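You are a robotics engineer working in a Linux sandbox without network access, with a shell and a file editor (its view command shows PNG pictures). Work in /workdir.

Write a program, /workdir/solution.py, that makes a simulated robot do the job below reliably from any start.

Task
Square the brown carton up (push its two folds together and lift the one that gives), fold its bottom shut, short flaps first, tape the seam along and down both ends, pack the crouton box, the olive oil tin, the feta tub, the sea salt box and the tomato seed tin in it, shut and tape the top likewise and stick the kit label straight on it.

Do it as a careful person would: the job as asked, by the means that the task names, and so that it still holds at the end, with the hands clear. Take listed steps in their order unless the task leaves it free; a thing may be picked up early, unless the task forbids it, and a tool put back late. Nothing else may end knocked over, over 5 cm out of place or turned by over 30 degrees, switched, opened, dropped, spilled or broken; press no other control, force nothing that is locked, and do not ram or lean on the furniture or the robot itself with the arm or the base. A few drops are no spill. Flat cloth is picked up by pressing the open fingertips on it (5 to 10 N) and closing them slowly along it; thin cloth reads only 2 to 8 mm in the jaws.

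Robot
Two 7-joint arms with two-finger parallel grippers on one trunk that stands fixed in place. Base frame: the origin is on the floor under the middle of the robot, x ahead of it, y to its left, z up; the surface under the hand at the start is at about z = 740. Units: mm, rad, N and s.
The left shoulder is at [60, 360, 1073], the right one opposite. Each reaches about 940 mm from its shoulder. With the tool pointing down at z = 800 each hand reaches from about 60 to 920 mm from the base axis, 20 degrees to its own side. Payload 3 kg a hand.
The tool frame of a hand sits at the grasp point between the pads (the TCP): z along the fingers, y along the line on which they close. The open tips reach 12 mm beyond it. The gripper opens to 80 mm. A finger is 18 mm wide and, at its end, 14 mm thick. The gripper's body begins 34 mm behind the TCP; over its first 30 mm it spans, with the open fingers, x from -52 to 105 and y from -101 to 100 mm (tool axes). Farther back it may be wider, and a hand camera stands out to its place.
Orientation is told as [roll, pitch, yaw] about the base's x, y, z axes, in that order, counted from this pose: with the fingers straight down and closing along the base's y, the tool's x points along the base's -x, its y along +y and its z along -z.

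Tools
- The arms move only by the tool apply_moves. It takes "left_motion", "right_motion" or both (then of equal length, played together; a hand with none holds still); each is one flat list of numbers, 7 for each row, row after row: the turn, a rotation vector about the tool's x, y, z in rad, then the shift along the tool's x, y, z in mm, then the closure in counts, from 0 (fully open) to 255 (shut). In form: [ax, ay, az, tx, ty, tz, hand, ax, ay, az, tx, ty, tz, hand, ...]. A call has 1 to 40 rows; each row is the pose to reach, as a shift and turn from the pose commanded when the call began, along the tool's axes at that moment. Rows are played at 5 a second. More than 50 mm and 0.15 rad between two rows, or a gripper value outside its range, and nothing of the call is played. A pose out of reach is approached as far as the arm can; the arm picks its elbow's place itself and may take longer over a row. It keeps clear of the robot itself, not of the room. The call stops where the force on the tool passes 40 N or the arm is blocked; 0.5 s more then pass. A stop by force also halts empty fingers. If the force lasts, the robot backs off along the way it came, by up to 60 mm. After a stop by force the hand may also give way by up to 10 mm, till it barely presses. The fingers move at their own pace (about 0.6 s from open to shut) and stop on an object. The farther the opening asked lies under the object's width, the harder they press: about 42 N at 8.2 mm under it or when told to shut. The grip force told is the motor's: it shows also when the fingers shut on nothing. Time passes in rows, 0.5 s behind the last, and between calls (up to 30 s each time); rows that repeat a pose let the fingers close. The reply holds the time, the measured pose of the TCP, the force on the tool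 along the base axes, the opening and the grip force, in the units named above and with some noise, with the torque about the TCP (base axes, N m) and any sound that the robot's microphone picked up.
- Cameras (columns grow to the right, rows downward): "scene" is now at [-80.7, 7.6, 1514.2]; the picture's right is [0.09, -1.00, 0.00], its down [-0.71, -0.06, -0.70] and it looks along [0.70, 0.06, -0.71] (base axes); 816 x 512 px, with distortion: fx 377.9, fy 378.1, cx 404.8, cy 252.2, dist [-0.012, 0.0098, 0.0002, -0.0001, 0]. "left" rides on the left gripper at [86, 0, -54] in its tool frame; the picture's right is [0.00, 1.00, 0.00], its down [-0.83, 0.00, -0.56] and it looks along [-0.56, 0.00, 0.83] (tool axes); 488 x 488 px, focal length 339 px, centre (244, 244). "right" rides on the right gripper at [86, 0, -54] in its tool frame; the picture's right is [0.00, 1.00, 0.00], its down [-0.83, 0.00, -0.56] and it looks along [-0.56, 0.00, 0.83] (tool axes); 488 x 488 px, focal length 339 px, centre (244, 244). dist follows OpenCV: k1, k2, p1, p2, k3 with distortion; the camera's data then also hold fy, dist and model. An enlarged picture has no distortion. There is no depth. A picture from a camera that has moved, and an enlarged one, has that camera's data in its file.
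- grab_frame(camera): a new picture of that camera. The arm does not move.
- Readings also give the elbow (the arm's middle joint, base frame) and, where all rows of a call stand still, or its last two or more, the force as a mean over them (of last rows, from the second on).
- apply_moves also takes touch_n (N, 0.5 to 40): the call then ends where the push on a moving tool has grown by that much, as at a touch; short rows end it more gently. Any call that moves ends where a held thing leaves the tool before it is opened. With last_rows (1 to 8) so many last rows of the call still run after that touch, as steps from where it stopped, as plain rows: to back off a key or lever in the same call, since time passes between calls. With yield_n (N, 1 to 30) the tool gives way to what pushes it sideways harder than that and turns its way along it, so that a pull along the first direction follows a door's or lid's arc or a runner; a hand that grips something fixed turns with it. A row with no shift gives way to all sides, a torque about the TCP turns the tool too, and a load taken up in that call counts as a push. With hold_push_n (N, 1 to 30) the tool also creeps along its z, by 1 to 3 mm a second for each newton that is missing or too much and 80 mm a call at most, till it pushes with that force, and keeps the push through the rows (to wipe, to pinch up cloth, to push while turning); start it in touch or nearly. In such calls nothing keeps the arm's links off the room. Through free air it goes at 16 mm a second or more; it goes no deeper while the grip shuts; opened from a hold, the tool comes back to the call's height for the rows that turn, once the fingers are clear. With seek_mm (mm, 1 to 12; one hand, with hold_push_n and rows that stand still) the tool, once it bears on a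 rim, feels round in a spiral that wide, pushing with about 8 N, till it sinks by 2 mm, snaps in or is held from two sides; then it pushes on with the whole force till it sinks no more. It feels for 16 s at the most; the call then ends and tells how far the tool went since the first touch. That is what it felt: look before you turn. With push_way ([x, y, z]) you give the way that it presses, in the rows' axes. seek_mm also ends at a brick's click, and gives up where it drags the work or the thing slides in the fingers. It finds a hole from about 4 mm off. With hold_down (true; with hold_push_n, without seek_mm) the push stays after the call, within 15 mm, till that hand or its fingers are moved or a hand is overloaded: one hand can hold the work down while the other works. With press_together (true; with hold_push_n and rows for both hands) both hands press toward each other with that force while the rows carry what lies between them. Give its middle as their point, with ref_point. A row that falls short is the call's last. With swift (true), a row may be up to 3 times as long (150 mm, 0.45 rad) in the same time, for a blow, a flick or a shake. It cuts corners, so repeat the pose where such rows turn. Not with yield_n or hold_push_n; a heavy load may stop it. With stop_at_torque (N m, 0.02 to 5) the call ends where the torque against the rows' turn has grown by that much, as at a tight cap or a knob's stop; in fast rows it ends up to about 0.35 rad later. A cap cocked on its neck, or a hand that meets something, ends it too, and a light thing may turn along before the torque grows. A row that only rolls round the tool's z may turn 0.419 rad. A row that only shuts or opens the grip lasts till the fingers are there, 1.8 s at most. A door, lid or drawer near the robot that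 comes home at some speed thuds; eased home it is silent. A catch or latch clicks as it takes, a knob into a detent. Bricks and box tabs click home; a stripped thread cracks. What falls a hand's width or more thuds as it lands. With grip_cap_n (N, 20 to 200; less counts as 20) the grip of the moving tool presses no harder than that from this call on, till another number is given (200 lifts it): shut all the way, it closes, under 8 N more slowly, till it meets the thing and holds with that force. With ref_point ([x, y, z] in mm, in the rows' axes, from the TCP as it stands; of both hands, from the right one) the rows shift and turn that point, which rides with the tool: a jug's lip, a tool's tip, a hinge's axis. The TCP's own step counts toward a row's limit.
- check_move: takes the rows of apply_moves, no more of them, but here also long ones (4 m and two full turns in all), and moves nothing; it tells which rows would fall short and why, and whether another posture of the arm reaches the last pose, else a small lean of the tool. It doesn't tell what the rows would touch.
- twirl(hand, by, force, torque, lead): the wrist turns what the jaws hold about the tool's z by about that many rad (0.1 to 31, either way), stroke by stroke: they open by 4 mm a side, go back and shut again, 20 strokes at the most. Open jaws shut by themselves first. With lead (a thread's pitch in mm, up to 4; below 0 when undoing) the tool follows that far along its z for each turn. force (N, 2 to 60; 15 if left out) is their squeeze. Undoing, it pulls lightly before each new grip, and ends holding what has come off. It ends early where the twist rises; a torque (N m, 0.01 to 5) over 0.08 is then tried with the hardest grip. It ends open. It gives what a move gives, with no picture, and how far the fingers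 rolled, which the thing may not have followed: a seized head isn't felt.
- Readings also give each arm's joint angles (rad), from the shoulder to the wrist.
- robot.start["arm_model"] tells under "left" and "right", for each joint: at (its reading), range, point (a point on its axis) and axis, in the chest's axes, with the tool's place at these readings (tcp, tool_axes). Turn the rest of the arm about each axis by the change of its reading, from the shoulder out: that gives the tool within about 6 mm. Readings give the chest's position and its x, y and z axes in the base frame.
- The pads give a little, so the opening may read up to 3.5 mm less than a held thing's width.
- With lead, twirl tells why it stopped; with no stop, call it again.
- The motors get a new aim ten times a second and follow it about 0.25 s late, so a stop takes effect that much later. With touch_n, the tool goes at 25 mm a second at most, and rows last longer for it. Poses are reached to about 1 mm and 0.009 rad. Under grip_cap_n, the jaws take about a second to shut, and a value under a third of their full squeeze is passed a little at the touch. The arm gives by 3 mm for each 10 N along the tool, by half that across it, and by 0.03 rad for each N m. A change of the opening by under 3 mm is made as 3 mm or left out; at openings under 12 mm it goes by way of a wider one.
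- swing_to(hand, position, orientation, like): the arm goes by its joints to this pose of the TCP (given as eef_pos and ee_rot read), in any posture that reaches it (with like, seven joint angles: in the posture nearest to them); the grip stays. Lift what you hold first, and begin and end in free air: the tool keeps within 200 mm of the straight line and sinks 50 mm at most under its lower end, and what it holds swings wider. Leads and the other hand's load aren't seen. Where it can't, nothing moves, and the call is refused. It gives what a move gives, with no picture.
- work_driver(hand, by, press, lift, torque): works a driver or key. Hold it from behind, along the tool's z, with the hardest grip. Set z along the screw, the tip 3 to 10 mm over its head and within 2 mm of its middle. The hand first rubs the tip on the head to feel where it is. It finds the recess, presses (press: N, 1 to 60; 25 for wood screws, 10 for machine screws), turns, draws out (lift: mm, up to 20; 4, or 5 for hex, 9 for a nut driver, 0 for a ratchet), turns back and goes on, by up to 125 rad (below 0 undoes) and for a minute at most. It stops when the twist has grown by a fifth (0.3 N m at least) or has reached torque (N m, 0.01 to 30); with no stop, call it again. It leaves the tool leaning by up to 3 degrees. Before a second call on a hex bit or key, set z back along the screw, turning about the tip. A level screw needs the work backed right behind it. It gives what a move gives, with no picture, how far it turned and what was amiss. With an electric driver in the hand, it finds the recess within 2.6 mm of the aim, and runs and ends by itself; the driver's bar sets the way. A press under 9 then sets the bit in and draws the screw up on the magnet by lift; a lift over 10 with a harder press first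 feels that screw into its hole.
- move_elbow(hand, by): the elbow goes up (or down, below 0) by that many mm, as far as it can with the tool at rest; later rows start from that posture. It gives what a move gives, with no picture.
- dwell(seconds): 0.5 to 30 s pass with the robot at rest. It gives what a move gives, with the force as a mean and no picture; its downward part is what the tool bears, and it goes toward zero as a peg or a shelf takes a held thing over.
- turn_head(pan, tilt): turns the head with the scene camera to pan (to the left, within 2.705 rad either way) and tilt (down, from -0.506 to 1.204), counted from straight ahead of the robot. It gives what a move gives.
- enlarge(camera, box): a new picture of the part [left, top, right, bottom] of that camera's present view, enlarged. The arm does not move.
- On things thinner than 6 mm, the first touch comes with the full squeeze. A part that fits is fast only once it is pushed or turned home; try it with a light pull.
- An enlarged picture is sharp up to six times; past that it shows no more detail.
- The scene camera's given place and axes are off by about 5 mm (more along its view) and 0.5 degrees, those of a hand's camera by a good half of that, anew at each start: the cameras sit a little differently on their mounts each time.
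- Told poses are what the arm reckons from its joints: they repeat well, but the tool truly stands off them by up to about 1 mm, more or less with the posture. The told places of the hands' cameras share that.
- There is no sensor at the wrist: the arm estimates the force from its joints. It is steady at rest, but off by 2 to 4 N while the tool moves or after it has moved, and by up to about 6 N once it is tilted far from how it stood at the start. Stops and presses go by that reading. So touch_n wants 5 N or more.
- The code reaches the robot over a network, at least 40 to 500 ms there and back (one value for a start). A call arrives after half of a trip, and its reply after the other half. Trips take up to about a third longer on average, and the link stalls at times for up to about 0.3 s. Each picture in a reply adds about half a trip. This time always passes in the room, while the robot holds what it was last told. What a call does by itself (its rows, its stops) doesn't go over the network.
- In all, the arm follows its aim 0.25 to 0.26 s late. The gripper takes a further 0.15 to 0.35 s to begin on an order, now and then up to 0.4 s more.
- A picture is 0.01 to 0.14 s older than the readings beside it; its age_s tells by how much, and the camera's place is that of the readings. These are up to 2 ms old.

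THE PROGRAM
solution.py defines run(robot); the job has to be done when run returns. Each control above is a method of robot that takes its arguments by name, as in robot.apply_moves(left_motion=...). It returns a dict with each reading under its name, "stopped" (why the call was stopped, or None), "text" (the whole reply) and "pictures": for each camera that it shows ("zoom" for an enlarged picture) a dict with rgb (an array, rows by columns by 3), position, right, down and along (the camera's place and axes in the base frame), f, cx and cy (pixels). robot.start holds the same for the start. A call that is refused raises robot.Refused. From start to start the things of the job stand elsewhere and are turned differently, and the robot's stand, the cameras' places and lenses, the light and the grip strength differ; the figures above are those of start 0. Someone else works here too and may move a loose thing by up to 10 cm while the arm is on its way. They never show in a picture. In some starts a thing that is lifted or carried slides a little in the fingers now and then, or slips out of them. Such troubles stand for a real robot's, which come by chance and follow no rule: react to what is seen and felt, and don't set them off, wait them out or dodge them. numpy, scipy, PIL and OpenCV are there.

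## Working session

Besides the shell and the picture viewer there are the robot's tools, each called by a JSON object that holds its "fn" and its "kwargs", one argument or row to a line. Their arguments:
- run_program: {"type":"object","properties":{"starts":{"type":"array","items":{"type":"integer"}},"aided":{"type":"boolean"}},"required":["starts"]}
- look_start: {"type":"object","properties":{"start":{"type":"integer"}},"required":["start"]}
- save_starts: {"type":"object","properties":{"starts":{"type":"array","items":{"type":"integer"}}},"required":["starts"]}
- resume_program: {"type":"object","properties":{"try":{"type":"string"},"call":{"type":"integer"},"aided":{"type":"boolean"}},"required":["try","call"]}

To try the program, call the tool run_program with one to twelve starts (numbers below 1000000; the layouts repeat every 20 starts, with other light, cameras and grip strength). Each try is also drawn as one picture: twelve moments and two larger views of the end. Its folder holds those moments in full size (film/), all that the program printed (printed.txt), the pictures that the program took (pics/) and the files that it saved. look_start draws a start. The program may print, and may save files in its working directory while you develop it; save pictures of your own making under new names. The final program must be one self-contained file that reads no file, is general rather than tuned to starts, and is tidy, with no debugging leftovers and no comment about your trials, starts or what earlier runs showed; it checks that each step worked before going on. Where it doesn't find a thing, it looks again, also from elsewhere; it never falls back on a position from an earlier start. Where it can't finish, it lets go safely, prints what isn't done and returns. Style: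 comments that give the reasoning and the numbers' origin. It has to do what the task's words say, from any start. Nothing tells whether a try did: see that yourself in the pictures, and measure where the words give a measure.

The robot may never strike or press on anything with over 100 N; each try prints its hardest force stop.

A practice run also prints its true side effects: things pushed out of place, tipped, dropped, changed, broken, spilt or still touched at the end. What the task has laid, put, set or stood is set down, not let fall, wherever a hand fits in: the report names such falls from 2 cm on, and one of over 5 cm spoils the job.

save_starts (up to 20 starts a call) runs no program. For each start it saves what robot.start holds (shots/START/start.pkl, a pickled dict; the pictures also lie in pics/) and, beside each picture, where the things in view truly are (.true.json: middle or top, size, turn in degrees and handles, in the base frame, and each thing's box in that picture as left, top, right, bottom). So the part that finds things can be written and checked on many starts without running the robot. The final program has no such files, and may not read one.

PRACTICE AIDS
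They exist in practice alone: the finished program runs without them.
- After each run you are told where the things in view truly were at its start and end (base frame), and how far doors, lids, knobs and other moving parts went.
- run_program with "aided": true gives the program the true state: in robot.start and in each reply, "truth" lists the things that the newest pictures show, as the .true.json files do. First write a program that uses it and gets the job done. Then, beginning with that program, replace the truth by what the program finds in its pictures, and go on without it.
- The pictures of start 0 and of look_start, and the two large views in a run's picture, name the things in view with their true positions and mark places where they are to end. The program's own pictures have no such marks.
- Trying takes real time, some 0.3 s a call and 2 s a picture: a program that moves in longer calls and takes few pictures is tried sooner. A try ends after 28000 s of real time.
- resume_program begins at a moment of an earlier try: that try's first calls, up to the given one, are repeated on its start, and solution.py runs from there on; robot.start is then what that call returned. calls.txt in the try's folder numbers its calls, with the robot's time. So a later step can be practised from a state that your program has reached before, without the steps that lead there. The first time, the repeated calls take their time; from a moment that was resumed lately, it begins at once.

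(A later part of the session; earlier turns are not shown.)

{"fn": "run_program", "kwargs": {
  "starts": [120,121,122,123,124,125,126,127,128,129],
  "aided": false
}}

```text
start 120: the program ran to its end; ended at 1132 s after 729 calls; force stops 0; side effects: none; picture: runs/113_start120/film.png
truly, at the start (base frame, mm): brown carton middle [610.0, 75.0, 742.0], turned -96.0 degrees; crouton box middle [492.0, 321.0, 760.0], turned -22.0 degrees; brown carton inside top [565.0, 80.0, 828.0], turned -96.0 degrees; olive oil tin middle [587.0, 469.0, 756.0], turned -142.0 degrees; feta tub middle [619.0, 351.0, 758.0], turned -16.0 degrees; sea salt box middle [459.0, 484.0, 756.0], turned -13.0 degrees; tomato seed tin middle [615.0, -459.0, 751.0], turned -80.0 degrees; kit label middle [745.0, 386.0, 815.0], turned -123.0 degrees; brown carton back bottom flap middle [499.0, -84.0, 752.0], turned to 0.0 degrees (shut 90.0, open 0.0); brown carton right bottom flap middle [499.0, -120.0, 745.0], turned to -0.0 degrees (shut 90.0, open 0.0); brown carton back wall middle [592.0, -94.0, 752.0], turned to 178.0 degrees (shut 90.0, open 0.0); brown carton front bottom flap middle [516.0, 85.0, 742.0], turned to 0.0 degrees (shut 90.0, open 0.0); brown carton left bottom flap middle [524.0, 119.0, 749.0], turned to 0.0 degrees (shut 90.0, open 0.0); brown carton back top flap middle [686.0, -103.0, 752.0], turned to 0.0 degrees (shut 90.0, open 0.0); green tape gun middle [583.0, -286.0, 769.0], turned 0.0 degrees; brown carton left wall middle [613.0, 110.0, 749.0], turned to 2.0 degrees (shut 90.0, open 0.0)
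truly, at the end (base frame, mm): brown carton middle [666.0, 46.0, 792.0], turned -64.0 degrees; kit label middle [554.0, -15.0, 845.0], turned -154.0 degrees; planter pot middle [569.0, -595.0, 769.0], turned -90.0 degrees; folded green t-shirt middle [566.0, 685.0, 771.0], turned -89.0 degrees; planter pot middle [569.0, -681.0, 769.0], turned -90.0 degrees; folded green t-shirt middle [569.0, 690.0, 750.0], turned -91.0 degrees; planter pot middle [569.0, -767.0, 769.0], turned -90.0 degrees; chive seedling middle [694.0, -608.0, 794.0], turned -90.0 degrees
truly, parts that move: brown carton back bottom flap turns from 90 (shut) to 0 (open) degrees: 0 at the start, 0 to 90.3 on the way, 90 at the end; brown carton right bottom flap turns from 90 (shut) to 0 (open) degrees: -0 at the start, -0.3 to 100.2 on the way, 89.7 at the end; brown carton back wall turns from 90 (shut) to 0 (open) degrees: 178 at the start, 45 to 178 on the way, 90.1 at the end; brown carton front bottom flap turns from 90 (shut) to 0 (open) degrees: 0 at the start, -0.2 to 90.3 on the way, 90 at the end; brown carton left bottom flap turns from 90 (shut) to 0 (open) degrees: 0 at the start, -0.2 to 100 on the way, 89.7 at the end; brown carton back top flap turns from 90 (shut) to 0 (open) degrees: 0 at the start, -0.2 to 90.3 on the way, 90.1 at the end; brown carton left wall turns from 90 (shut) to 0 (open) degrees: 2 at the start, 2 to 135 on the way, 89.9 at the end; brown carton right wall turns from 90 (shut) to 0 (open) degrees: 2 at the start, 2 to 135 on the way, 89.9 at the end
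The carton is packed, taped and labelled.

start 121: the program ran to its end; ended at 1143 s after 706 calls; force stops 0; side effects: none; picture: runs/113_start121/film.png
truly, at the start (base frame, mm): brown carton middle [510.0, 135.0, 742.0], turned -79.0 degrees; crouton box middle [338.0, 300.0, 760.0], turned -90.0 degrees; brown carton inside top [467.0, 126.0, 828.0], turned -79.0 degrees; olive oil tin middle [407.0, 422.0, 756.0], turned 167.0 degrees; feta tub middle [436.0, 326.0, 758.0], turned 173.0 degrees; sea salt box middle [518.0, 467.0, 756.0], turned 128.0 degrees; tomato seed tin middle [408.0, -481.0, 751.0], turned 133.0 degrees; kit label middle [631.0, 371.0, 815.0], turned -110.0 degrees; brown carton back top flap middle [635.0, -14.0, 752.0], turned to 0.0 degrees (shut 90.0, open 0.0); leaflet middle [805.0, 39.0, 873.0], turned -84.0 degrees; brown carton back wall middle [543.0, -32.0, 752.0], turned to 178.0 degrees (shut 90.0, open 0.0); folded green t-shirt middle [466.0, 685.0, 771.0], turned -89.0 degrees; brown carton front top flap middle [602.0, 153.0, 742.0], turned to 0.0 degrees (shut 90.0, open 0.0); brown carton back bottom flap middle [451.0, -50.0, 752.0], turned to 0.0 degrees (shut 90.0, open 0.0); brown carton left top flap middle [592.0, 187.0, 749.0], turned to 0.0 degrees (shut 90.0, open 0.0); folded green t-shirt middle [469.0, 689.0, 750.0], turned -91.0 degrees
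truly, at the end (base frame, mm): brown carton middle [653.0, 19.0, 792.0], turned -69.0 degrees; kit label middle [536.0, -33.0, 845.0], turned -158.0 degrees; planter pot middle [469.0, -595.0, 769.0], turned -90.0 degrees; folded green t-shirt middle [466.0, 685.0, 771.0], turned -89.0 degrees; planter pot middle [469.0, -681.0, 769.0], turned -90.0 degrees; chive seedling middle [594.0, -608.0, 794.0], turned -90.0 degrees; folded green t-shirt middle [469.0, 689.0, 750.0], turned -91.0 degrees; basil seedling middle [594.0, -680.0, 791.0], turned -90.0 degrees; planter pot middle [469.0, -767.0, 769.0], turned -90.0 degrees; purple basil seedling middle [594.0, -752.0, 791.0], turned -90.0 degrees; seedling holder middle [594.0, -680.0, 754.0], turned -90.0 degrees; green tape gun middle [468.0, -283.0, 769.0], turned 5.0 degrees
truly, parts that move: brown carton back top flap turns from 90 (shut) to 0 (open) degrees: 0 at the start, 0 to 90.3 on the way, 90.1 at the end; brown carton back wall turns from 90 (shut) to 0 (open) degrees: 178 at the start, 45 to 178 on the way, 90 at the end; brown carton front top flap turns from 90 (shut) to 0 (open) degrees: 0 at the start, -1.3 to 90.3 on the way, 90.1 at the end; brown carton back bottom flap turns from 90 (shut) to 0 (open) degrees: 0 at the start, -0.1 to 90.3 on the way, 90 at the end; brown carton left top flap turns from 90 (shut) to 0 (open) degrees: 0 at the start, 0 to 98.6 on the way, 89.9 at the end; brown carton left wall turns from 90 (shut) to 0 (open) degrees: 2 at the start, 2 to 135 on the way, 90 at the end; brown carton left bottom flap turns from 90 (shut) to 0 (open) degrees: 0 at the start, 0 to 100.8 on the way, 89.7 at the end; brown carton front bottom flap turns from 90 (shut) to 0 (open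) degrees: 0 at the start, 0 to 90.3 on the way, 90 at the end
The carton is packed, taped and labelled.

start 122: the program ran to its end; ended at 1256 s after 773 calls; force stops 0; side effects: none; picture: runs/113_start122/film.png
truly, at the start (base frame, mm): brown carton middle [469.0, 55.0, 742.0], turned -90.0 degrees; crouton box middle [381.0, 219.0, 760.0], turned -172.0 degrees; brown carton inside top [424.0, 55.0, 828.0], turned -90.0 degrees; olive oil tin middle [372.0, 395.0, 756.0], turned -105.0 degrees; feta tub middle [470.0, 442.0, 758.0], turned 61.0 degrees; sea salt box middle [500.0, 321.0, 756.0], turned -105.0 degrees; tomato seed tin middle [444.0, -480.0, 751.0], turned -121.0 degrees; kit label middle [604.0, 300.0, 815.0], turned -90.0 degrees; label feeder middle [630.0, 300.0, 777.0], turned -90.0 degrees; brown carton back bottom flap middle [375.0, -115.0, 752.0], turned to 0.0 degrees (shut 90.0, open 0.0); brown carton back wall middle [469.0, -115.0, 752.0], turned to 178.0 degrees (shut 90.0, open 0.0); brown carton front bottom flap middle [375.0, 55.0, 742.0], turned to 0.0 degrees (shut 90.0, open 0.0); folded green t-shirt middle [466.0, 635.0, 771.0], turned -89.0 degrees; brown carton left bottom flap middle [379.0, 90.0, 749.0], turned to 0.0 degrees (shut 90.0, open 0.0); brown carton left wall middle [469.0, 90.0, 749.0], turned to 2.0 degrees (shut 90.0, open 0.0); brown carton back top flap middle [563.0, -115.0, 752.0], turned to 0.0 degrees (shut 90.0, open 0.0)
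truly, at the end (base frame, mm): brown carton middle [648.0, 19.0, 792.0], turned -69.0 degrees; kit label middle [531.0, -30.0, 845.0], turned -159.0 degrees; folded green t-shirt middle [466.0, 635.0, 771.0], turned -89.0 degrees; planter pot middle [469.0, -645.0, 769.0], turned -90.0 degrees; folded green t-shirt middle [469.0, 639.0, 750.0], turned -91.0 degrees; planter pot middle [469.0, -731.0, 769.0], turned -90.0 degrees; chive seedling middle [594.0, -658.0, 794.0], turned -90.0 degrees; green tape gun middle [500.0, -356.0, 769.0], turned 3.0 degrees; basil seedling middle [594.0, -730.0, 791.0], turned -90.0 degrees; planter pot middle [469.0, -817.0, 769.0], turned -90.0 degrees
truly, parts that move: brown carton back bottom flap turns from 90 (shut) to 0 (open) degrees: 0 at the start, -0.4 to 90.3 on the way, 90 at the end; brown carton back wall turns from 90 (shut) to 0 (open) degrees: 178 at the start, 45 to 178 on the way, 90.1 at the end; brown carton front bottom flap turns from 90 (shut) to 0 (open) degrees: 0 at the start, -0.3 to 90.3 on the way, 90 at the end; brown carton left bottom flap turns from 90 (shut) to 0 (open) degrees: 0 at the start, -0.2 to 98.7 on the way, 89.7 at the end; brown carton left wall turns from 90 (shut) to 0 (open) degrees: 2 at the start, 2 to 135 on the way, 89.9 at the end; brown carton back top flap turns from 90 (shut) to 0 (open) degrees: 0 at the start, 0 to 90.3 on the way, 90.1 at the end; brown carton right wall turns from 90 (shut) to 0 (open) degrees: 2 at the start, 2 to 135 on the way, 89.9 at the end; brown carton right bottom flap turns from 90 (shut) to 0 (open) degrees: -0 at the start, -0.3 to 100.2 on the way, 89.7 at the end
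The carton is packed, taped and labelled.

start 123: the program ran to its end; ended at 1708 s after 960 calls; force stops 1, the hardest at 40 N; side effects: none; picture: runs/113_start123/film.png
truly, at the start (base frame, mm): brown carton middle [474.0, 64.0, 742.0], turned -72.0 degrees; crouton box middle [367.0, 305.0, 760.0], turned 94.0 degrees; brown carton inside top [432.0, 50.0, 828.0], turned -72.0 degrees; olive oil tin middle [340.0, 504.0, 756.0], turned 75.0 degrees; feta tub middle [682.0, 144.0, 758.0], turned -105.0 degrees; sea salt box middle [514.0, 451.0, 756.0], turned 94.0 degrees; tomato seed tin middle [341.0, -470.0, 751.0], turned -102.0 degrees; kit label middle [624.0, 312.0, 815.0], turned -86.0 degrees; label feeder middle [650.0, 314.0, 777.0], turned -86.0 degrees; brown carton back top flap middle [617.0, -67.0, 752.0], turned to 0.0 degrees (shut 90.0, open 0.0); brown carton back wall middle [528.0, -97.0, 752.0], turned to 178.0 degrees (shut 90.0, open 0.0); brown carton back bottom flap middle [439.0, -126.0, 752.0], turned to 0.0 degrees (shut 90.0, open 0.0); green tape gun middle [562.0, -320.0, 769.0], turned -8.0 degrees; leaflet middle [850.0, 17.0, 873.0], turned -86.0 degrees; brown carton left top flap middle [548.0, 126.0, 749.0], turned to 0.0 degrees (shut 90.0, open 0.0); brown carton front top flap middle [563.0, 94.0, 742.0], turned to 0.0 degrees (shut 90.0, open 0.0)
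truly, at the end (base frame, mm): brown carton middle [669.0, 41.0, 792.0], turned -65.0 degrees; kit label middle [557.0, -20.0, 845.0], turned -155.0 degrees; planter pot middle [469.0, -595.0, 769.0], turned -90.0 degrees; folded green t-shirt middle [466.0, 685.0, 771.0], turned -89.0 degrees; planter pot middle [469.0, -681.0, 769.0], turned -90.0 degrees; chive seedling middle [594.0, -608.0, 794.0], turned -90.0 degrees; folded green t-shirt middle [469.0, 690.0, 750.0], turned -91.0 degrees; basil seedling middle [594.0, -680.0, 791.0], turned -90.0 degrees; planter pot middle [469.0, -767.0, 769.0], turned -90.0 degrees; purple basil seedling middle [594.0, -752.0, 791.0], turned -90.0 degrees; seedling holder middle [594.0, -680.0, 754.0], turned -90.0 degrees; green tape gun middle [562.0, -321.0, 769.0], turned -7.0 degrees
truly, parts that move: brown carton back top flap turns from 90 (shut) to 0 (open) degrees: 0 at the start, 0 to 90.3 on the way, 90.1 at the end; brown carton back wall turns from 90 (shut) to 0 (open) degrees: 178 at the start, 45 to 178 on the way, 90.1 at the end; brown carton back bottom flap turns from 90 (shut) to 0 (open) degrees: 0 at the start, -0.5 to 90.3 on the way, 90 at the end; brown carton left top flap turns from 90 (shut) to 0 (open) degrees: 0 at the start, -0.2 to 99.4 on the way, 89.9 at the end; brown carton front top flap turns from 90 (shut) to 0 (open) degrees: 0 at the start, -3.1 to 90.3 on the way, 90.1 at the end; brown carton right bottom flap turns from 90 (shut) to 0 (open) degrees: -0 at the start, -0.3 to 99.8 on the way, 89.7 at the end; brown carton right wall turns from 90 (shut) to 0 (open) degrees: 2 at the start, 2 to 135 on the way, 89.9 at the end; brown carton left wall turns from 90 (shut) to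 0 (open) degrees: 2 at the start, 2 to 135 on the way, 89.9 at the end
The carton is packed, taped and labelled.

start 124: the program ran to its end; ended at 562 s after 335 calls; force stops 0; side effects: none; picture: runs/113_start124/film.png
truly, at the start (base frame, mm): brown carton middle [419.0, 5.0, 742.0], turned -90.0 degrees; crouton box middle [308.0, 208.0, 760.0], turned 171.0 degrees; brown carton inside top [374.0, 5.0, 828.0], turned -90.0 degrees; olive oil tin middle [323.0, 390.0, 756.0], turned 52.0 degrees; feta tub middle [449.0, 220.0, 758.0], turned -157.0 degrees; sea salt box middle [461.0, 337.0, 756.0], turned -136.0 degrees; tomato seed tin middle [303.0, -574.0, 751.0], turned -4.0 degrees; kit label middle [554.0, 250.0, 815.0], turned -90.0 degrees; brown carton front top flap middle [513.0, 5.0, 742.0], turned to 0.0 degrees (shut 90.0, open 0.0); brown carton back top flap middle [513.0, -165.0, 752.0], turned to 0.0 degrees (shut 90.0, open 0.0); brown carton left top flap middle [509.0, 40.0, 749.0], turned to 0.0 degrees (shut 90.0, open 0.0); brown carton back wall middle [419.0, -165.0, 752.0], turned to 178.0 degrees (shut 90.0, open 0.0); label feeder middle [580.0, 250.0, 777.0], turned -90.0 degrees; brown carton left wall middle [419.0, 40.0, 749.0], turned to 2.0 degrees (shut 90.0, open 0.0); brown carton front bottom flap middle [325.0, 5.0, 742.0], turned to 0.0 degrees (shut 90.0, open 0.0); brown carton back bottom flap middle [325.0, -165.0, 752.0], turned to 0.0 degrees (shut 90.0, open 0.0)
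truly, at the end (base frame, mm): brown carton middle [592.0, -70.0, 792.0], turned -70.0 degrees; crouton box middle [308.0, 208.0, 760.0], turned 171.0 degrees; olive oil tin middle [323.0, 390.0, 756.0], turned 52.0 degrees; feta tub middle [449.0, 220.0, 758.0], turned -157.0 degrees; sea salt box middle [461.0, 337.0, 756.0], turned -136.0 degrees; tomato seed tin middle [303.0, -574.0, 751.0], turned -4.0 degrees; kit label middle [554.0, 250.0, 815.0], turned -90.0 degrees; folded green t-shirt middle [416.0, 585.0, 771.0], turned -89.0 degrees; folded green t-shirt middle [419.0, 590.0, 750.0], turned -91.0 degrees; planter pot middle [419.0, -695.0, 769.0], turned -90.0 degrees; green tape gun middle [449.0, -406.0, 769.0], turned 2.0 degrees; chive seedling middle [544.0, -708.0, 794.0], turned -90.0 degrees; planter pot middle [419.0, -781.0, 769.0], turned -90.0 degrees; basil seedling middle [544.0, -780.0, 791.0], turned -90.0 degrees; brown carton right top flap middle [553.0, -215.0, 882.0], turned to -0.1 degrees (shut 90.0, open 0.0)
truly, parts that move: brown carton front top flap turns from 90 (shut) to 0 (open) degrees: 0 at the start, -1.7 to 0.6 on the way, -0.2 at the end; brown carton back top flap turns from 90 (shut) to 0 (open) degrees: 0 at the start, 0 to 1.2 on the way, 1 at the end; brown carton left top flap turns from 90 (shut) to 0 (open) degrees: 0 at the start, -0.2 to 0.3 on the way, -0.2 at the end; brown carton back wall turns from 90 (shut) to 0 (open) degrees: 178 at the start, 45 to 178 on the way, 90 at the end; brown carton left wall turns from 90 (shut) to 0 (open) degrees: 2 at the start, 2 to 135 on the way, 90 at the end; brown carton front bottom flap turns from 90 (shut) to 0 (open) degrees: 0 at the start, -0.3 to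 90.3 on the way, 90.2 at the end; brown carton back bottom flap turns from 90 (shut) to 0 (open) degrees: 0 at the start, 0 to 90.3 on the way, 90.2 at the end; brown carton right wall turns from 90 (shut) to 0 (open) degrees: 2 at the start, 2 to 135 on the way, 90 at the end
Not done (no posture of the left arm fits): packing, folding the top, taping the top, sticking on the label

start 125: the program ran to its end; ended at 1220 s after 704 calls; force stops 0; side effects: none; picture: runs/113_start125/film.png
truly, at the start (base frame, mm): brown carton middle [441.0, 158.0, 742.0], turned -83.0 degrees; crouton box middle [444.0, 377.0, 760.0], turned -10.0 degrees; brown carton inside top [396.0, 153.0, 828.0], turned -83.0 degrees; olive oil tin middle [410.0, 487.0, 756.0], turned -56.0 degrees; feta tub middle [586.0, 334.0, 758.0], turned 7.0 degrees; sea salt box middle [511.0, 492.0, 756.0], turned 11.0 degrees; tomato seed tin middle [452.0, -438.0, 751.0], turned -84.0 degrees; kit label middle [633.0, 450.0, 815.0], turned -90.0 degrees; brown carton back top flap middle [553.0, 0.0, 752.0], turned to 0.0 degrees (shut 90.0, open 0.0); brown carton back wall middle [460.0, -11.0, 752.0], turned to 178.0 degrees (shut 90.0, open 0.0); brown carton front top flap middle [534.0, 169.0, 742.0], turned to 0.0 degrees (shut 90.0, open 0.0); leaflet middle [806.0, 119.0, 873.0], turned -92.0 degrees; brown carton left top flap middle [526.0, 203.0, 749.0], turned to 0.0 degrees (shut 90.0, open 0.0); brown carton left bottom flap middle [347.0, 183.0, 749.0], turned to 0.0 degrees (shut 90.0, open 0.0); brown carton left wall middle [437.0, 193.0, 749.0], turned to 2.0 degrees (shut 90.0, open 0.0); brown carton back bottom flap middle [367.0, -22.0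, 752.0], turned to 0.0 degrees (shut 90.0, open 0.0)
truly, at the end (base frame, mm): brown carton middle [606.0, 6.0, 792.0], turned -64.0 degrees; kit label middle [494.0, -55.0, 845.0], turned -154.0 degrees; planter pot middle [519.0, -545.0, 769.0], turned -90.0 degrees; planter pot middle [519.0, -631.0, 769.0], turned -90.0 degrees; planter pot middle [519.0, -717.0, 769.0], turned -90.0 degrees; folded green t-shirt middle [516.0, 735.0, 771.0], turned -89.0 degrees; chive seedling middle [644.0, -558.0, 794.0], turned -90.0 degrees; basil seedling middle [644.0, -630.0, 791.0], turned -90.0 degrees; folded green t-shirt middle [519.0, 739.0, 750.0], turned -91.0 degrees; purple basil seedling middle [644.0, -702.0, 791.0], turned -90.0 degrees; label feeder middle [659.0, 451.0, 777.0], turned -90.0 degrees
truly, parts that move: brown carton back top flap turns from 90 (shut) to 0 (open) degrees: 0 at the start, 0 to 90.3 on the way, 90.1 at the end; brown carton back wall turns from 90 (shut) to 0 (open) degrees: 178 at the start, 45 to 178 on the way, 90.1 at the end; brown carton front top flap turns from 90 (shut) to 0 (open) degrees: 0 at the start, -2.3 to 90.3 on the way, 90.1 at the end; brown carton left top flap turns from 90 (shut) to 0 (open) degrees: 0 at the start, 0 to 98.9 on the way, 89.9 at the end; brown carton left bottom flap turns from 90 (shut) to 0 (open) degrees: 0 at the start, -0.1 to 100.2 on the way, 89.7 at the end; brown carton left wall turns from 90 (shut) to 0 (open) degrees: 2 at the start, 2 to 135 on the way, 89.9 at the end; brown carton back bottom flap turns from 90 (shut) to 0 (open) degrees: 0 at the start, 0 to 90.3 on the way, 90 at the end; brown carton front bottom flap turns from 90 (shut) to 0 (open) degrees: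 0 at the start, -0.3 to 90.3 on the way, 90 at the end
The carton is packed, taped and labelled.

start 126: the program ran to its end; ended at 1277 s after 729 calls; force stops 0; side effects: none; picture: runs/113_start126/film.png
truly, at the start (base frame, mm): crouton box middle [488.0, 268.0, 760.0], turned 18.0 degrees; brown carton inside top [395.0, 61.0, 828.0], turned -76.0 degrees; olive oil tin middle [455.0, 385.0, 756.0], turned 98.0 degrees; feta tub middle [560.0, 428.0, 758.0], turned 161.0 degrees; sea salt box middle [661.0, 156.0, 756.0], turned -101.0 degrees; tomato seed tin middle [422.0, -479.0, 751.0], turned -116.0 degrees; kit label middle [695.0, 320.0, 815.0], turned -115.0 degrees; brown carton back wall middle [478.0, -94.0, 752.0], turned to 178.0 degrees (shut 90.0, open 0.0); brown carton back top flap middle [570.0, -72.0, 752.0], turned to 0.0 degrees (shut 90.0, open 0.0); brown carton back bottom flap middle [387.0, -116.0, 752.0], turned to 0.0 degrees (shut 90.0, open 0.0); brown carton front top flap middle [530.0, 93.0, 742.0], turned to 0.0 degrees (shut 90.0, open 0.0); brown carton left wall middle [430.0, 105.0, 749.0], turned to 2.0 degrees (shut 90.0, open 0.0); brown carton left top flap middle [518.0, 126.0, 749.0], turned to 0.0 degrees (shut 90.0, open 0.0); brown carton front bottom flap middle [347.0, 49.0, 742.0], turned to 0.0 degrees (shut 90.0, open 0.0); folded green t-shirt middle [516.0, 635.0, 771.0], turned -89.0 degrees; brown carton left bottom flap middle [343.0, 84.0, 749.0], turned to 0.0 degrees (shut 90.0, open 0.0)
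truly, at the end (base frame, mm): brown carton middle [606.0, 5.0, 792.0], turned -64.0 degrees; kit label middle [494.0, -56.0, 845.0], turned -154.0 degrees; folded green t-shirt middle [516.0, 635.0, 771.0], turned -89.0 degrees; planter pot middle [519.0, -645.0, 769.0], turned -90.0 degrees; folded green t-shirt middle [519.0, 639.0, 750.0], turned -91.0 degrees; planter pot middle [519.0, -731.0, 769.0], turned -90.0 degrees; chive seedling middle [644.0, -658.0, 794.0], turned -90.0 degrees; basil seedling middle [644.0, -730.0, 791.0], turned -90.0 degrees
truly, parts that move: brown carton back wall turns from 90 (shut) to 0 (open) degrees: 178 at the start, 45 to 178 on the way, 90.1 at the end; brown carton back top flap turns from 90 (shut) to 0 (open) degrees: 0 at the start, 0 to 90.3 on the way, 90.1 at the end; brown carton back bottom flap turns from 90 (shut) to 0 (open) degrees: 0 at the start, 0 to 90.3 on the way, 90 at the end; brown carton front top flap turns from 90 (shut) to 0 (open) degrees: 0 at the start, -1.3 to 90.3 on the way, 90.1 at the end; brown carton left wall turns from 90 (shut) to 0 (open) degrees: 2 at the start, 2 to 135 on the way, 89.9 at the end; brown carton left top flap turns from 90 (shut) to 0 (open) degrees: 0 at the start, 0 to 98.4 on the way, 89.9 at the end; brown carton front bottom flap turns from 90 (shut) to 0 (open) degrees: 0 at the start, 0 to 90.3 on the way, 90 at the end; brown carton left bottom flap turns from 90 (shut) to 0 (open) degrees: 0 at the start, 0 to 100.8 on the way, 89.7 at the end
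The carton is packed, taped and labelled.

start 127: the program ran to its end; ended at 1429 s after 743 calls; force stops 0; side effects: none; picture: runs/113_start127/film.png
truly, at the start (base frame, mm): brown carton middle [460.0, 118.0, 742.0], turned -65.0 degrees; crouton box middle [435.0, 322.0, 760.0], turned 87.0 degrees; brown carton inside top [420.0, 98.0, 828.0], turned -65.0 degrees; olive oil tin middle [555.0, 365.0, 756.0], turned 139.0 degrees; feta tub middle [640.0, 493.0, 758.0], turned -170.0 degrees; sea salt box middle [410.0, 568.0, 756.0], turned 32.0 degrees; tomato seed tin middle [560.0, -419.0, 751.0], turned 141.0 degrees; kit label middle [695.0, 339.0, 815.0], turned -71.0 degrees; brown carton back wall middle [532.0, -36.0, 752.0], turned to 178.0 degrees (shut 90.0, open 0.0); brown carton back top flap middle [617.0, 4.0, 752.0], turned to 0.0 degrees (shut 90.0, open 0.0); brown carton back bottom flap middle [448.0, -76.0, 752.0], turned to 0.0 degrees (shut 90.0, open 0.0); brown carton front top flap middle [545.0, 158.0, 742.0], turned to 0.0 degrees (shut 90.0, open 0.0); brown carton left wall middle [445.0, 149.0, 749.0], turned to 2.0 degrees (shut 90.0, open 0.0); brown carton left top flap middle [526.0, 188.0, 749.0], turned to 0.0 degrees (shut 90.0, open 0.0); brown carton front bottom flap middle [375.0, 77.0, 742.0], turned to 0.0 degrees (shut 90.0, open 0.0); green tape gun middle [562.0, -215.0, 769.0], turned -11.0 degrees
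truly, at the end (base frame, mm): brown carton middle [666.0, 49.0, 792.0], turned -64.0 degrees; kit label middle [553.0, -13.0, 845.0], turned -154.0 degrees; planter pot middle [519.0, -545.0, 769.0], turned -90.0 degrees; planter pot middle [519.0, -631.0, 769.0], turned -90.0 degrees; planter pot middle [519.0, -717.0, 769.0], turned -90.0 degrees; folded green t-shirt middle [516.0, 735.0, 771.0], turned -89.0 degrees; chive seedling middle [644.0, -558.0, 794.0], turned -90.0 degrees; basil seedling middle [644.0, -630.0, 791.0], turned -90.0 degrees; folded green t-shirt middle [519.0, 739.0, 750.0], turned -91.0 degrees; purple basil seedling middle [644.0, -702.0, 791.0], turned -90.0 degrees
truly, parts that move: brown carton back wall turns from 90 (shut) to 0 (open) degrees: 178 at the start, 45 to 178 on the way, 90 at the end; brown carton back top flap turns from 90 (shut) to 0 (open) degrees: 0 at the start, 0 to 90.3 on the way, 90.1 at the end; brown carton back bottom flap turns from 90 (shut) to 0 (open) degrees: 0 at the start, -0.7 to 90.3 on the way, 90 at the end; brown carton front top flap turns from 90 (shut) to 0 (open) degrees: 0 at the start, -1.1 to 90.3 on the way, 90.1 at the end; brown carton left wall turns from 90 (shut) to 0 (open) degrees: 2 at the start, 2 to 135 on the way, 90 at the end; brown carton left top flap turns from 90 (shut) to 0 (open) degrees: 0 at the start, -0.6 to 101.7 on the way, 89.8 at the end; brown carton front bottom flap turns from 90 (shut) to 0 (open) degrees: 0 at the start, -0.6 to 90.3 on the way, 90 at the end; brown carton left bottom flap turns from 90 (shut) to 0 (open) degrees: 0 at the start, -0.2 to 100.2 on the way, 89.7 at the end
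The carton is packed, taped and labelled.

start 128: the program ran to its end; ended at 856 s after 523 calls; force stops 0; side effects: none; picture: runs/113_start128/film.png
truly, at the start (base frame, mm): brown carton middle [529.0, 24.0, 742.0], turned -89.0 degrees; crouton box middle [461.0, 245.0, 760.0], turned 66.0 degrees; brown carton inside top [485.0, 23.0, 828.0], turned -89.0 degrees; olive oil tin middle [567.0, 353.0, 756.0], turned -102.0 degrees; feta tub middle [562.0, 242.0, 758.0], turned 115.0 degrees; sea salt box middle [752.0, 124.0, 756.0], turned -23.0 degrees; tomato seed tin middle [453.0, -524.0, 751.0], turned 164.0 degrees; kit label middle [698.0, 310.0, 815.0], turned -94.0 degrees; brown carton back top flap middle [627.0, -144.0, 752.0], turned to 0.0 degrees (shut 90.0, open 0.0); brown carton back wall middle [533.0, -146.0, 752.0], turned to 178.0 degrees (shut 90.0, open 0.0); brown carton back bottom flap middle [439.0, -148.0, 752.0], turned to 0.0 degrees (shut 90.0, open 0.0); green tape gun middle [592.0, -391.0, 769.0], turned -7.0 degrees; brown carton front top flap middle [623.0, 26.0, 742.0], turned to 0.0 degrees (shut 90.0, open 0.0); label feeder middle [724.0, 308.0, 777.0], turned -94.0 degrees; brown carton left top flap middle [619.0, 61.0, 749.0], turned to 0.0 degrees (shut 90.0, open 0.0); brown carton left wall middle [529.0, 59.0, 749.0], turned to 2.0 degrees (shut 90.0, open 0.0)
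truly, at the end (base frame, mm): brown carton middle [476.0, -106.0, 876.0], turned -57.0 degrees; crouton box middle [461.0, 245.0, 760.0], turned 66.0 degrees; brown carton inside top [549.0, -59.0, 921.0], turned -57.0 degrees; olive oil tin middle [567.0, 353.0, 756.0], turned -102.0 degrees; feta tub middle [562.0, 242.0, 758.0], turned 115.0 degrees; sea salt box middle [752.0, 124.0, 756.0], turned -23.0 degrees; tomato seed tin middle [453.0, -524.0, 751.0], turned 164.0 degrees; kit label middle [698.0, 310.0, 815.0], turned -94.0 degrees; folded green t-shirt middle [566.0, 635.0, 771.0], turned -89.0 degrees; planter pot middle [569.0, -645.0, 769.0], turned -90.0 degrees; folded green t-shirt middle [569.0, 640.0, 750.0], turned -91.0 degrees; planter pot middle [569.0, -731.0, 769.0], turned -90.0 degrees
truly, parts that move: brown carton back top flap turns from 90 (shut) to 0 (open) degrees: 0 at the start, 0 to 2.5 on the way, 0.9 at the end; brown carton back wall turns from 90 (shut) to 0 (open) degrees: 178 at the start, 45 to 178 on the way, 90.1 at the end; brown carton back bottom flap turns from 90 (shut) to 0 (open) degrees: 0 at the start, -0.3 to 90.3 on the way, 90.3 at the end; brown carton front top flap turns from 90 (shut) to 0 (open) degrees: 0 at the start, -1.7 to 0.9 on the way, 0.1 at the end; brown carton left top flap turns from 90 (shut) to 0 (open) degrees: 0 at the start, 0 to 0 on the way, 0 at the end; brown carton left wall turns from 90 (shut) to 0 (open) degrees: 2 at the start, 2 to 135 on the way, 89.9 at the end; brown carton right bottom flap turns from 90 (shut) to 0 (open) degrees: -0 at the start, -0.2 to 100.1 on the way, 90 at the end; brown carton right wall turns from 90 (shut) to 0 (open) degrees: 2 at the start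, 2 to 135 on the way, 89.9 at the end
Not done (cannot find the tape gun): taping the bottom, turning it upright, standing it where it is packed, packing, folding the top, taping the top, sticking on the label

start 129: the program ran to its end; ended at 1176 s after 758 calls; force stops 0; side effects: none; picture: runs/113_start129/film.png
truly, at the start (base frame, mm): brown carton middle [529.0, 152.0, 742.0], turned -73.0 degrees; crouton box middle [418.0, 368.0, 760.0], turned -11.0 degrees; brown carton inside top [486.0, 139.0, 828.0], turned -73.0 degrees; olive oil tin middle [629.0, 536.0, 756.0], turned -41.0 degrees; feta tub middle [414.0, 465.0, 758.0], turned -56.0 degrees; sea salt box middle [587.0, 373.0, 756.0], turned 86.0 degrees; tomato seed tin middle [461.0, -409.0, 751.0], turned 2.0 degrees; kit label middle [720.0, 395.0, 815.0], turned -126.0 degrees; brown carton back wall middle [579.0, -10.0, 752.0], turned to 178.0 degrees (shut 90.0, open 0.0); brown carton back bottom flap middle [489.0, -38.0, 752.0], turned to 0.0 degrees (shut 90.0, open 0.0); brown carton front bottom flap middle [439.0, 125.0, 742.0], turned to 0.0 degrees (shut 90.0, open 0.0); brown carton back top flap middle [668.0, 17.0, 752.0], turned to 0.0 degrees (shut 90.0, open 0.0); brown carton left wall middle [519.0, 186.0, 749.0], turned to 2.0 degrees (shut 90.0, open 0.0); brown carton left bottom flap middle [433.0, 160.0, 749.0], turned to 0.0 degrees (shut 90.0, open 0.0); brown carton front top flap middle [619.0, 179.0, 742.0], turned to 0.0 degrees (shut 90.0, open 0.0); brown carton left top flap middle [605.0, 212.0, 749.0], turned to 0.0 degrees (shut 90.0, open 0.0)
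truly, at the end (base frame, mm): brown carton middle [647.0, 65.0, 792.0], turned -64.0 degrees; kit label middle [534.0, 2.0, 845.0], turned -154.0 degrees; planter pot middle [519.0, -545.0, 769.0], turned -90.0 degrees; planter pot middle [519.0, -631.0, 769.0], turned -90.0 degrees; planter pot middle [519.0, -717.0, 769.0], turned -90.0 degrees; folded green t-shirt middle [516.0, 735.0, 771.0], turned -89.0 degrees; chive seedling middle [644.0, -558.0, 794.0], turned -90.0 degrees; basil seedling middle [644.0, -630.0, 791.0], turned -90.0 degrees; folded green t-shirt middle [519.0, 740.0, 750.0], turned -91.0 degrees; purple basil seedling middle [644.0, -702.0, 791.0], turned -90.0 degrees
truly, parts that move: brown carton back wall turns from 90 (shut) to 0 (open) degrees: 178 at the start, 45 to 178 on the way, 90.1 at the end; brown carton back bottom flap turns from 90 (shut) to 0 (open) degrees: 0 at the start, -0.5 to 90.3 on the way, 90 at the end; brown carton front bottom flap turns from 90 (shut) to 0 (open) degrees: 0 at the start, -0.2 to 90.3 on the way, 90 at the end; brown carton back top flap turns from 90 (shut) to 0 (open) degrees: 0 at the start, 0 to 90.3 on the way, 90.2 at the end; brown carton left wall turns from 90 (shut) to 0 (open) degrees: 2 at the start, 2 to 135 on the way, 89.9 at the end; brown carton left bottom flap turns from 90 (shut) to 0 (open) degrees: 0 at the start, 0 to 103 on the way, 89.7 at the end; brown carton front top flap turns from 90 (shut) to 0 (open) degrees: 0 at the start, -1.4 to 90.3 on the way, 90.1 at the end; brown carton left top flap turns from 90 (shut) to 0 (open) degrees: 0 at the start, -0.1 to 101.4 on the way, 89.9 at the end
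The carton is packed, taped and labelled.
```

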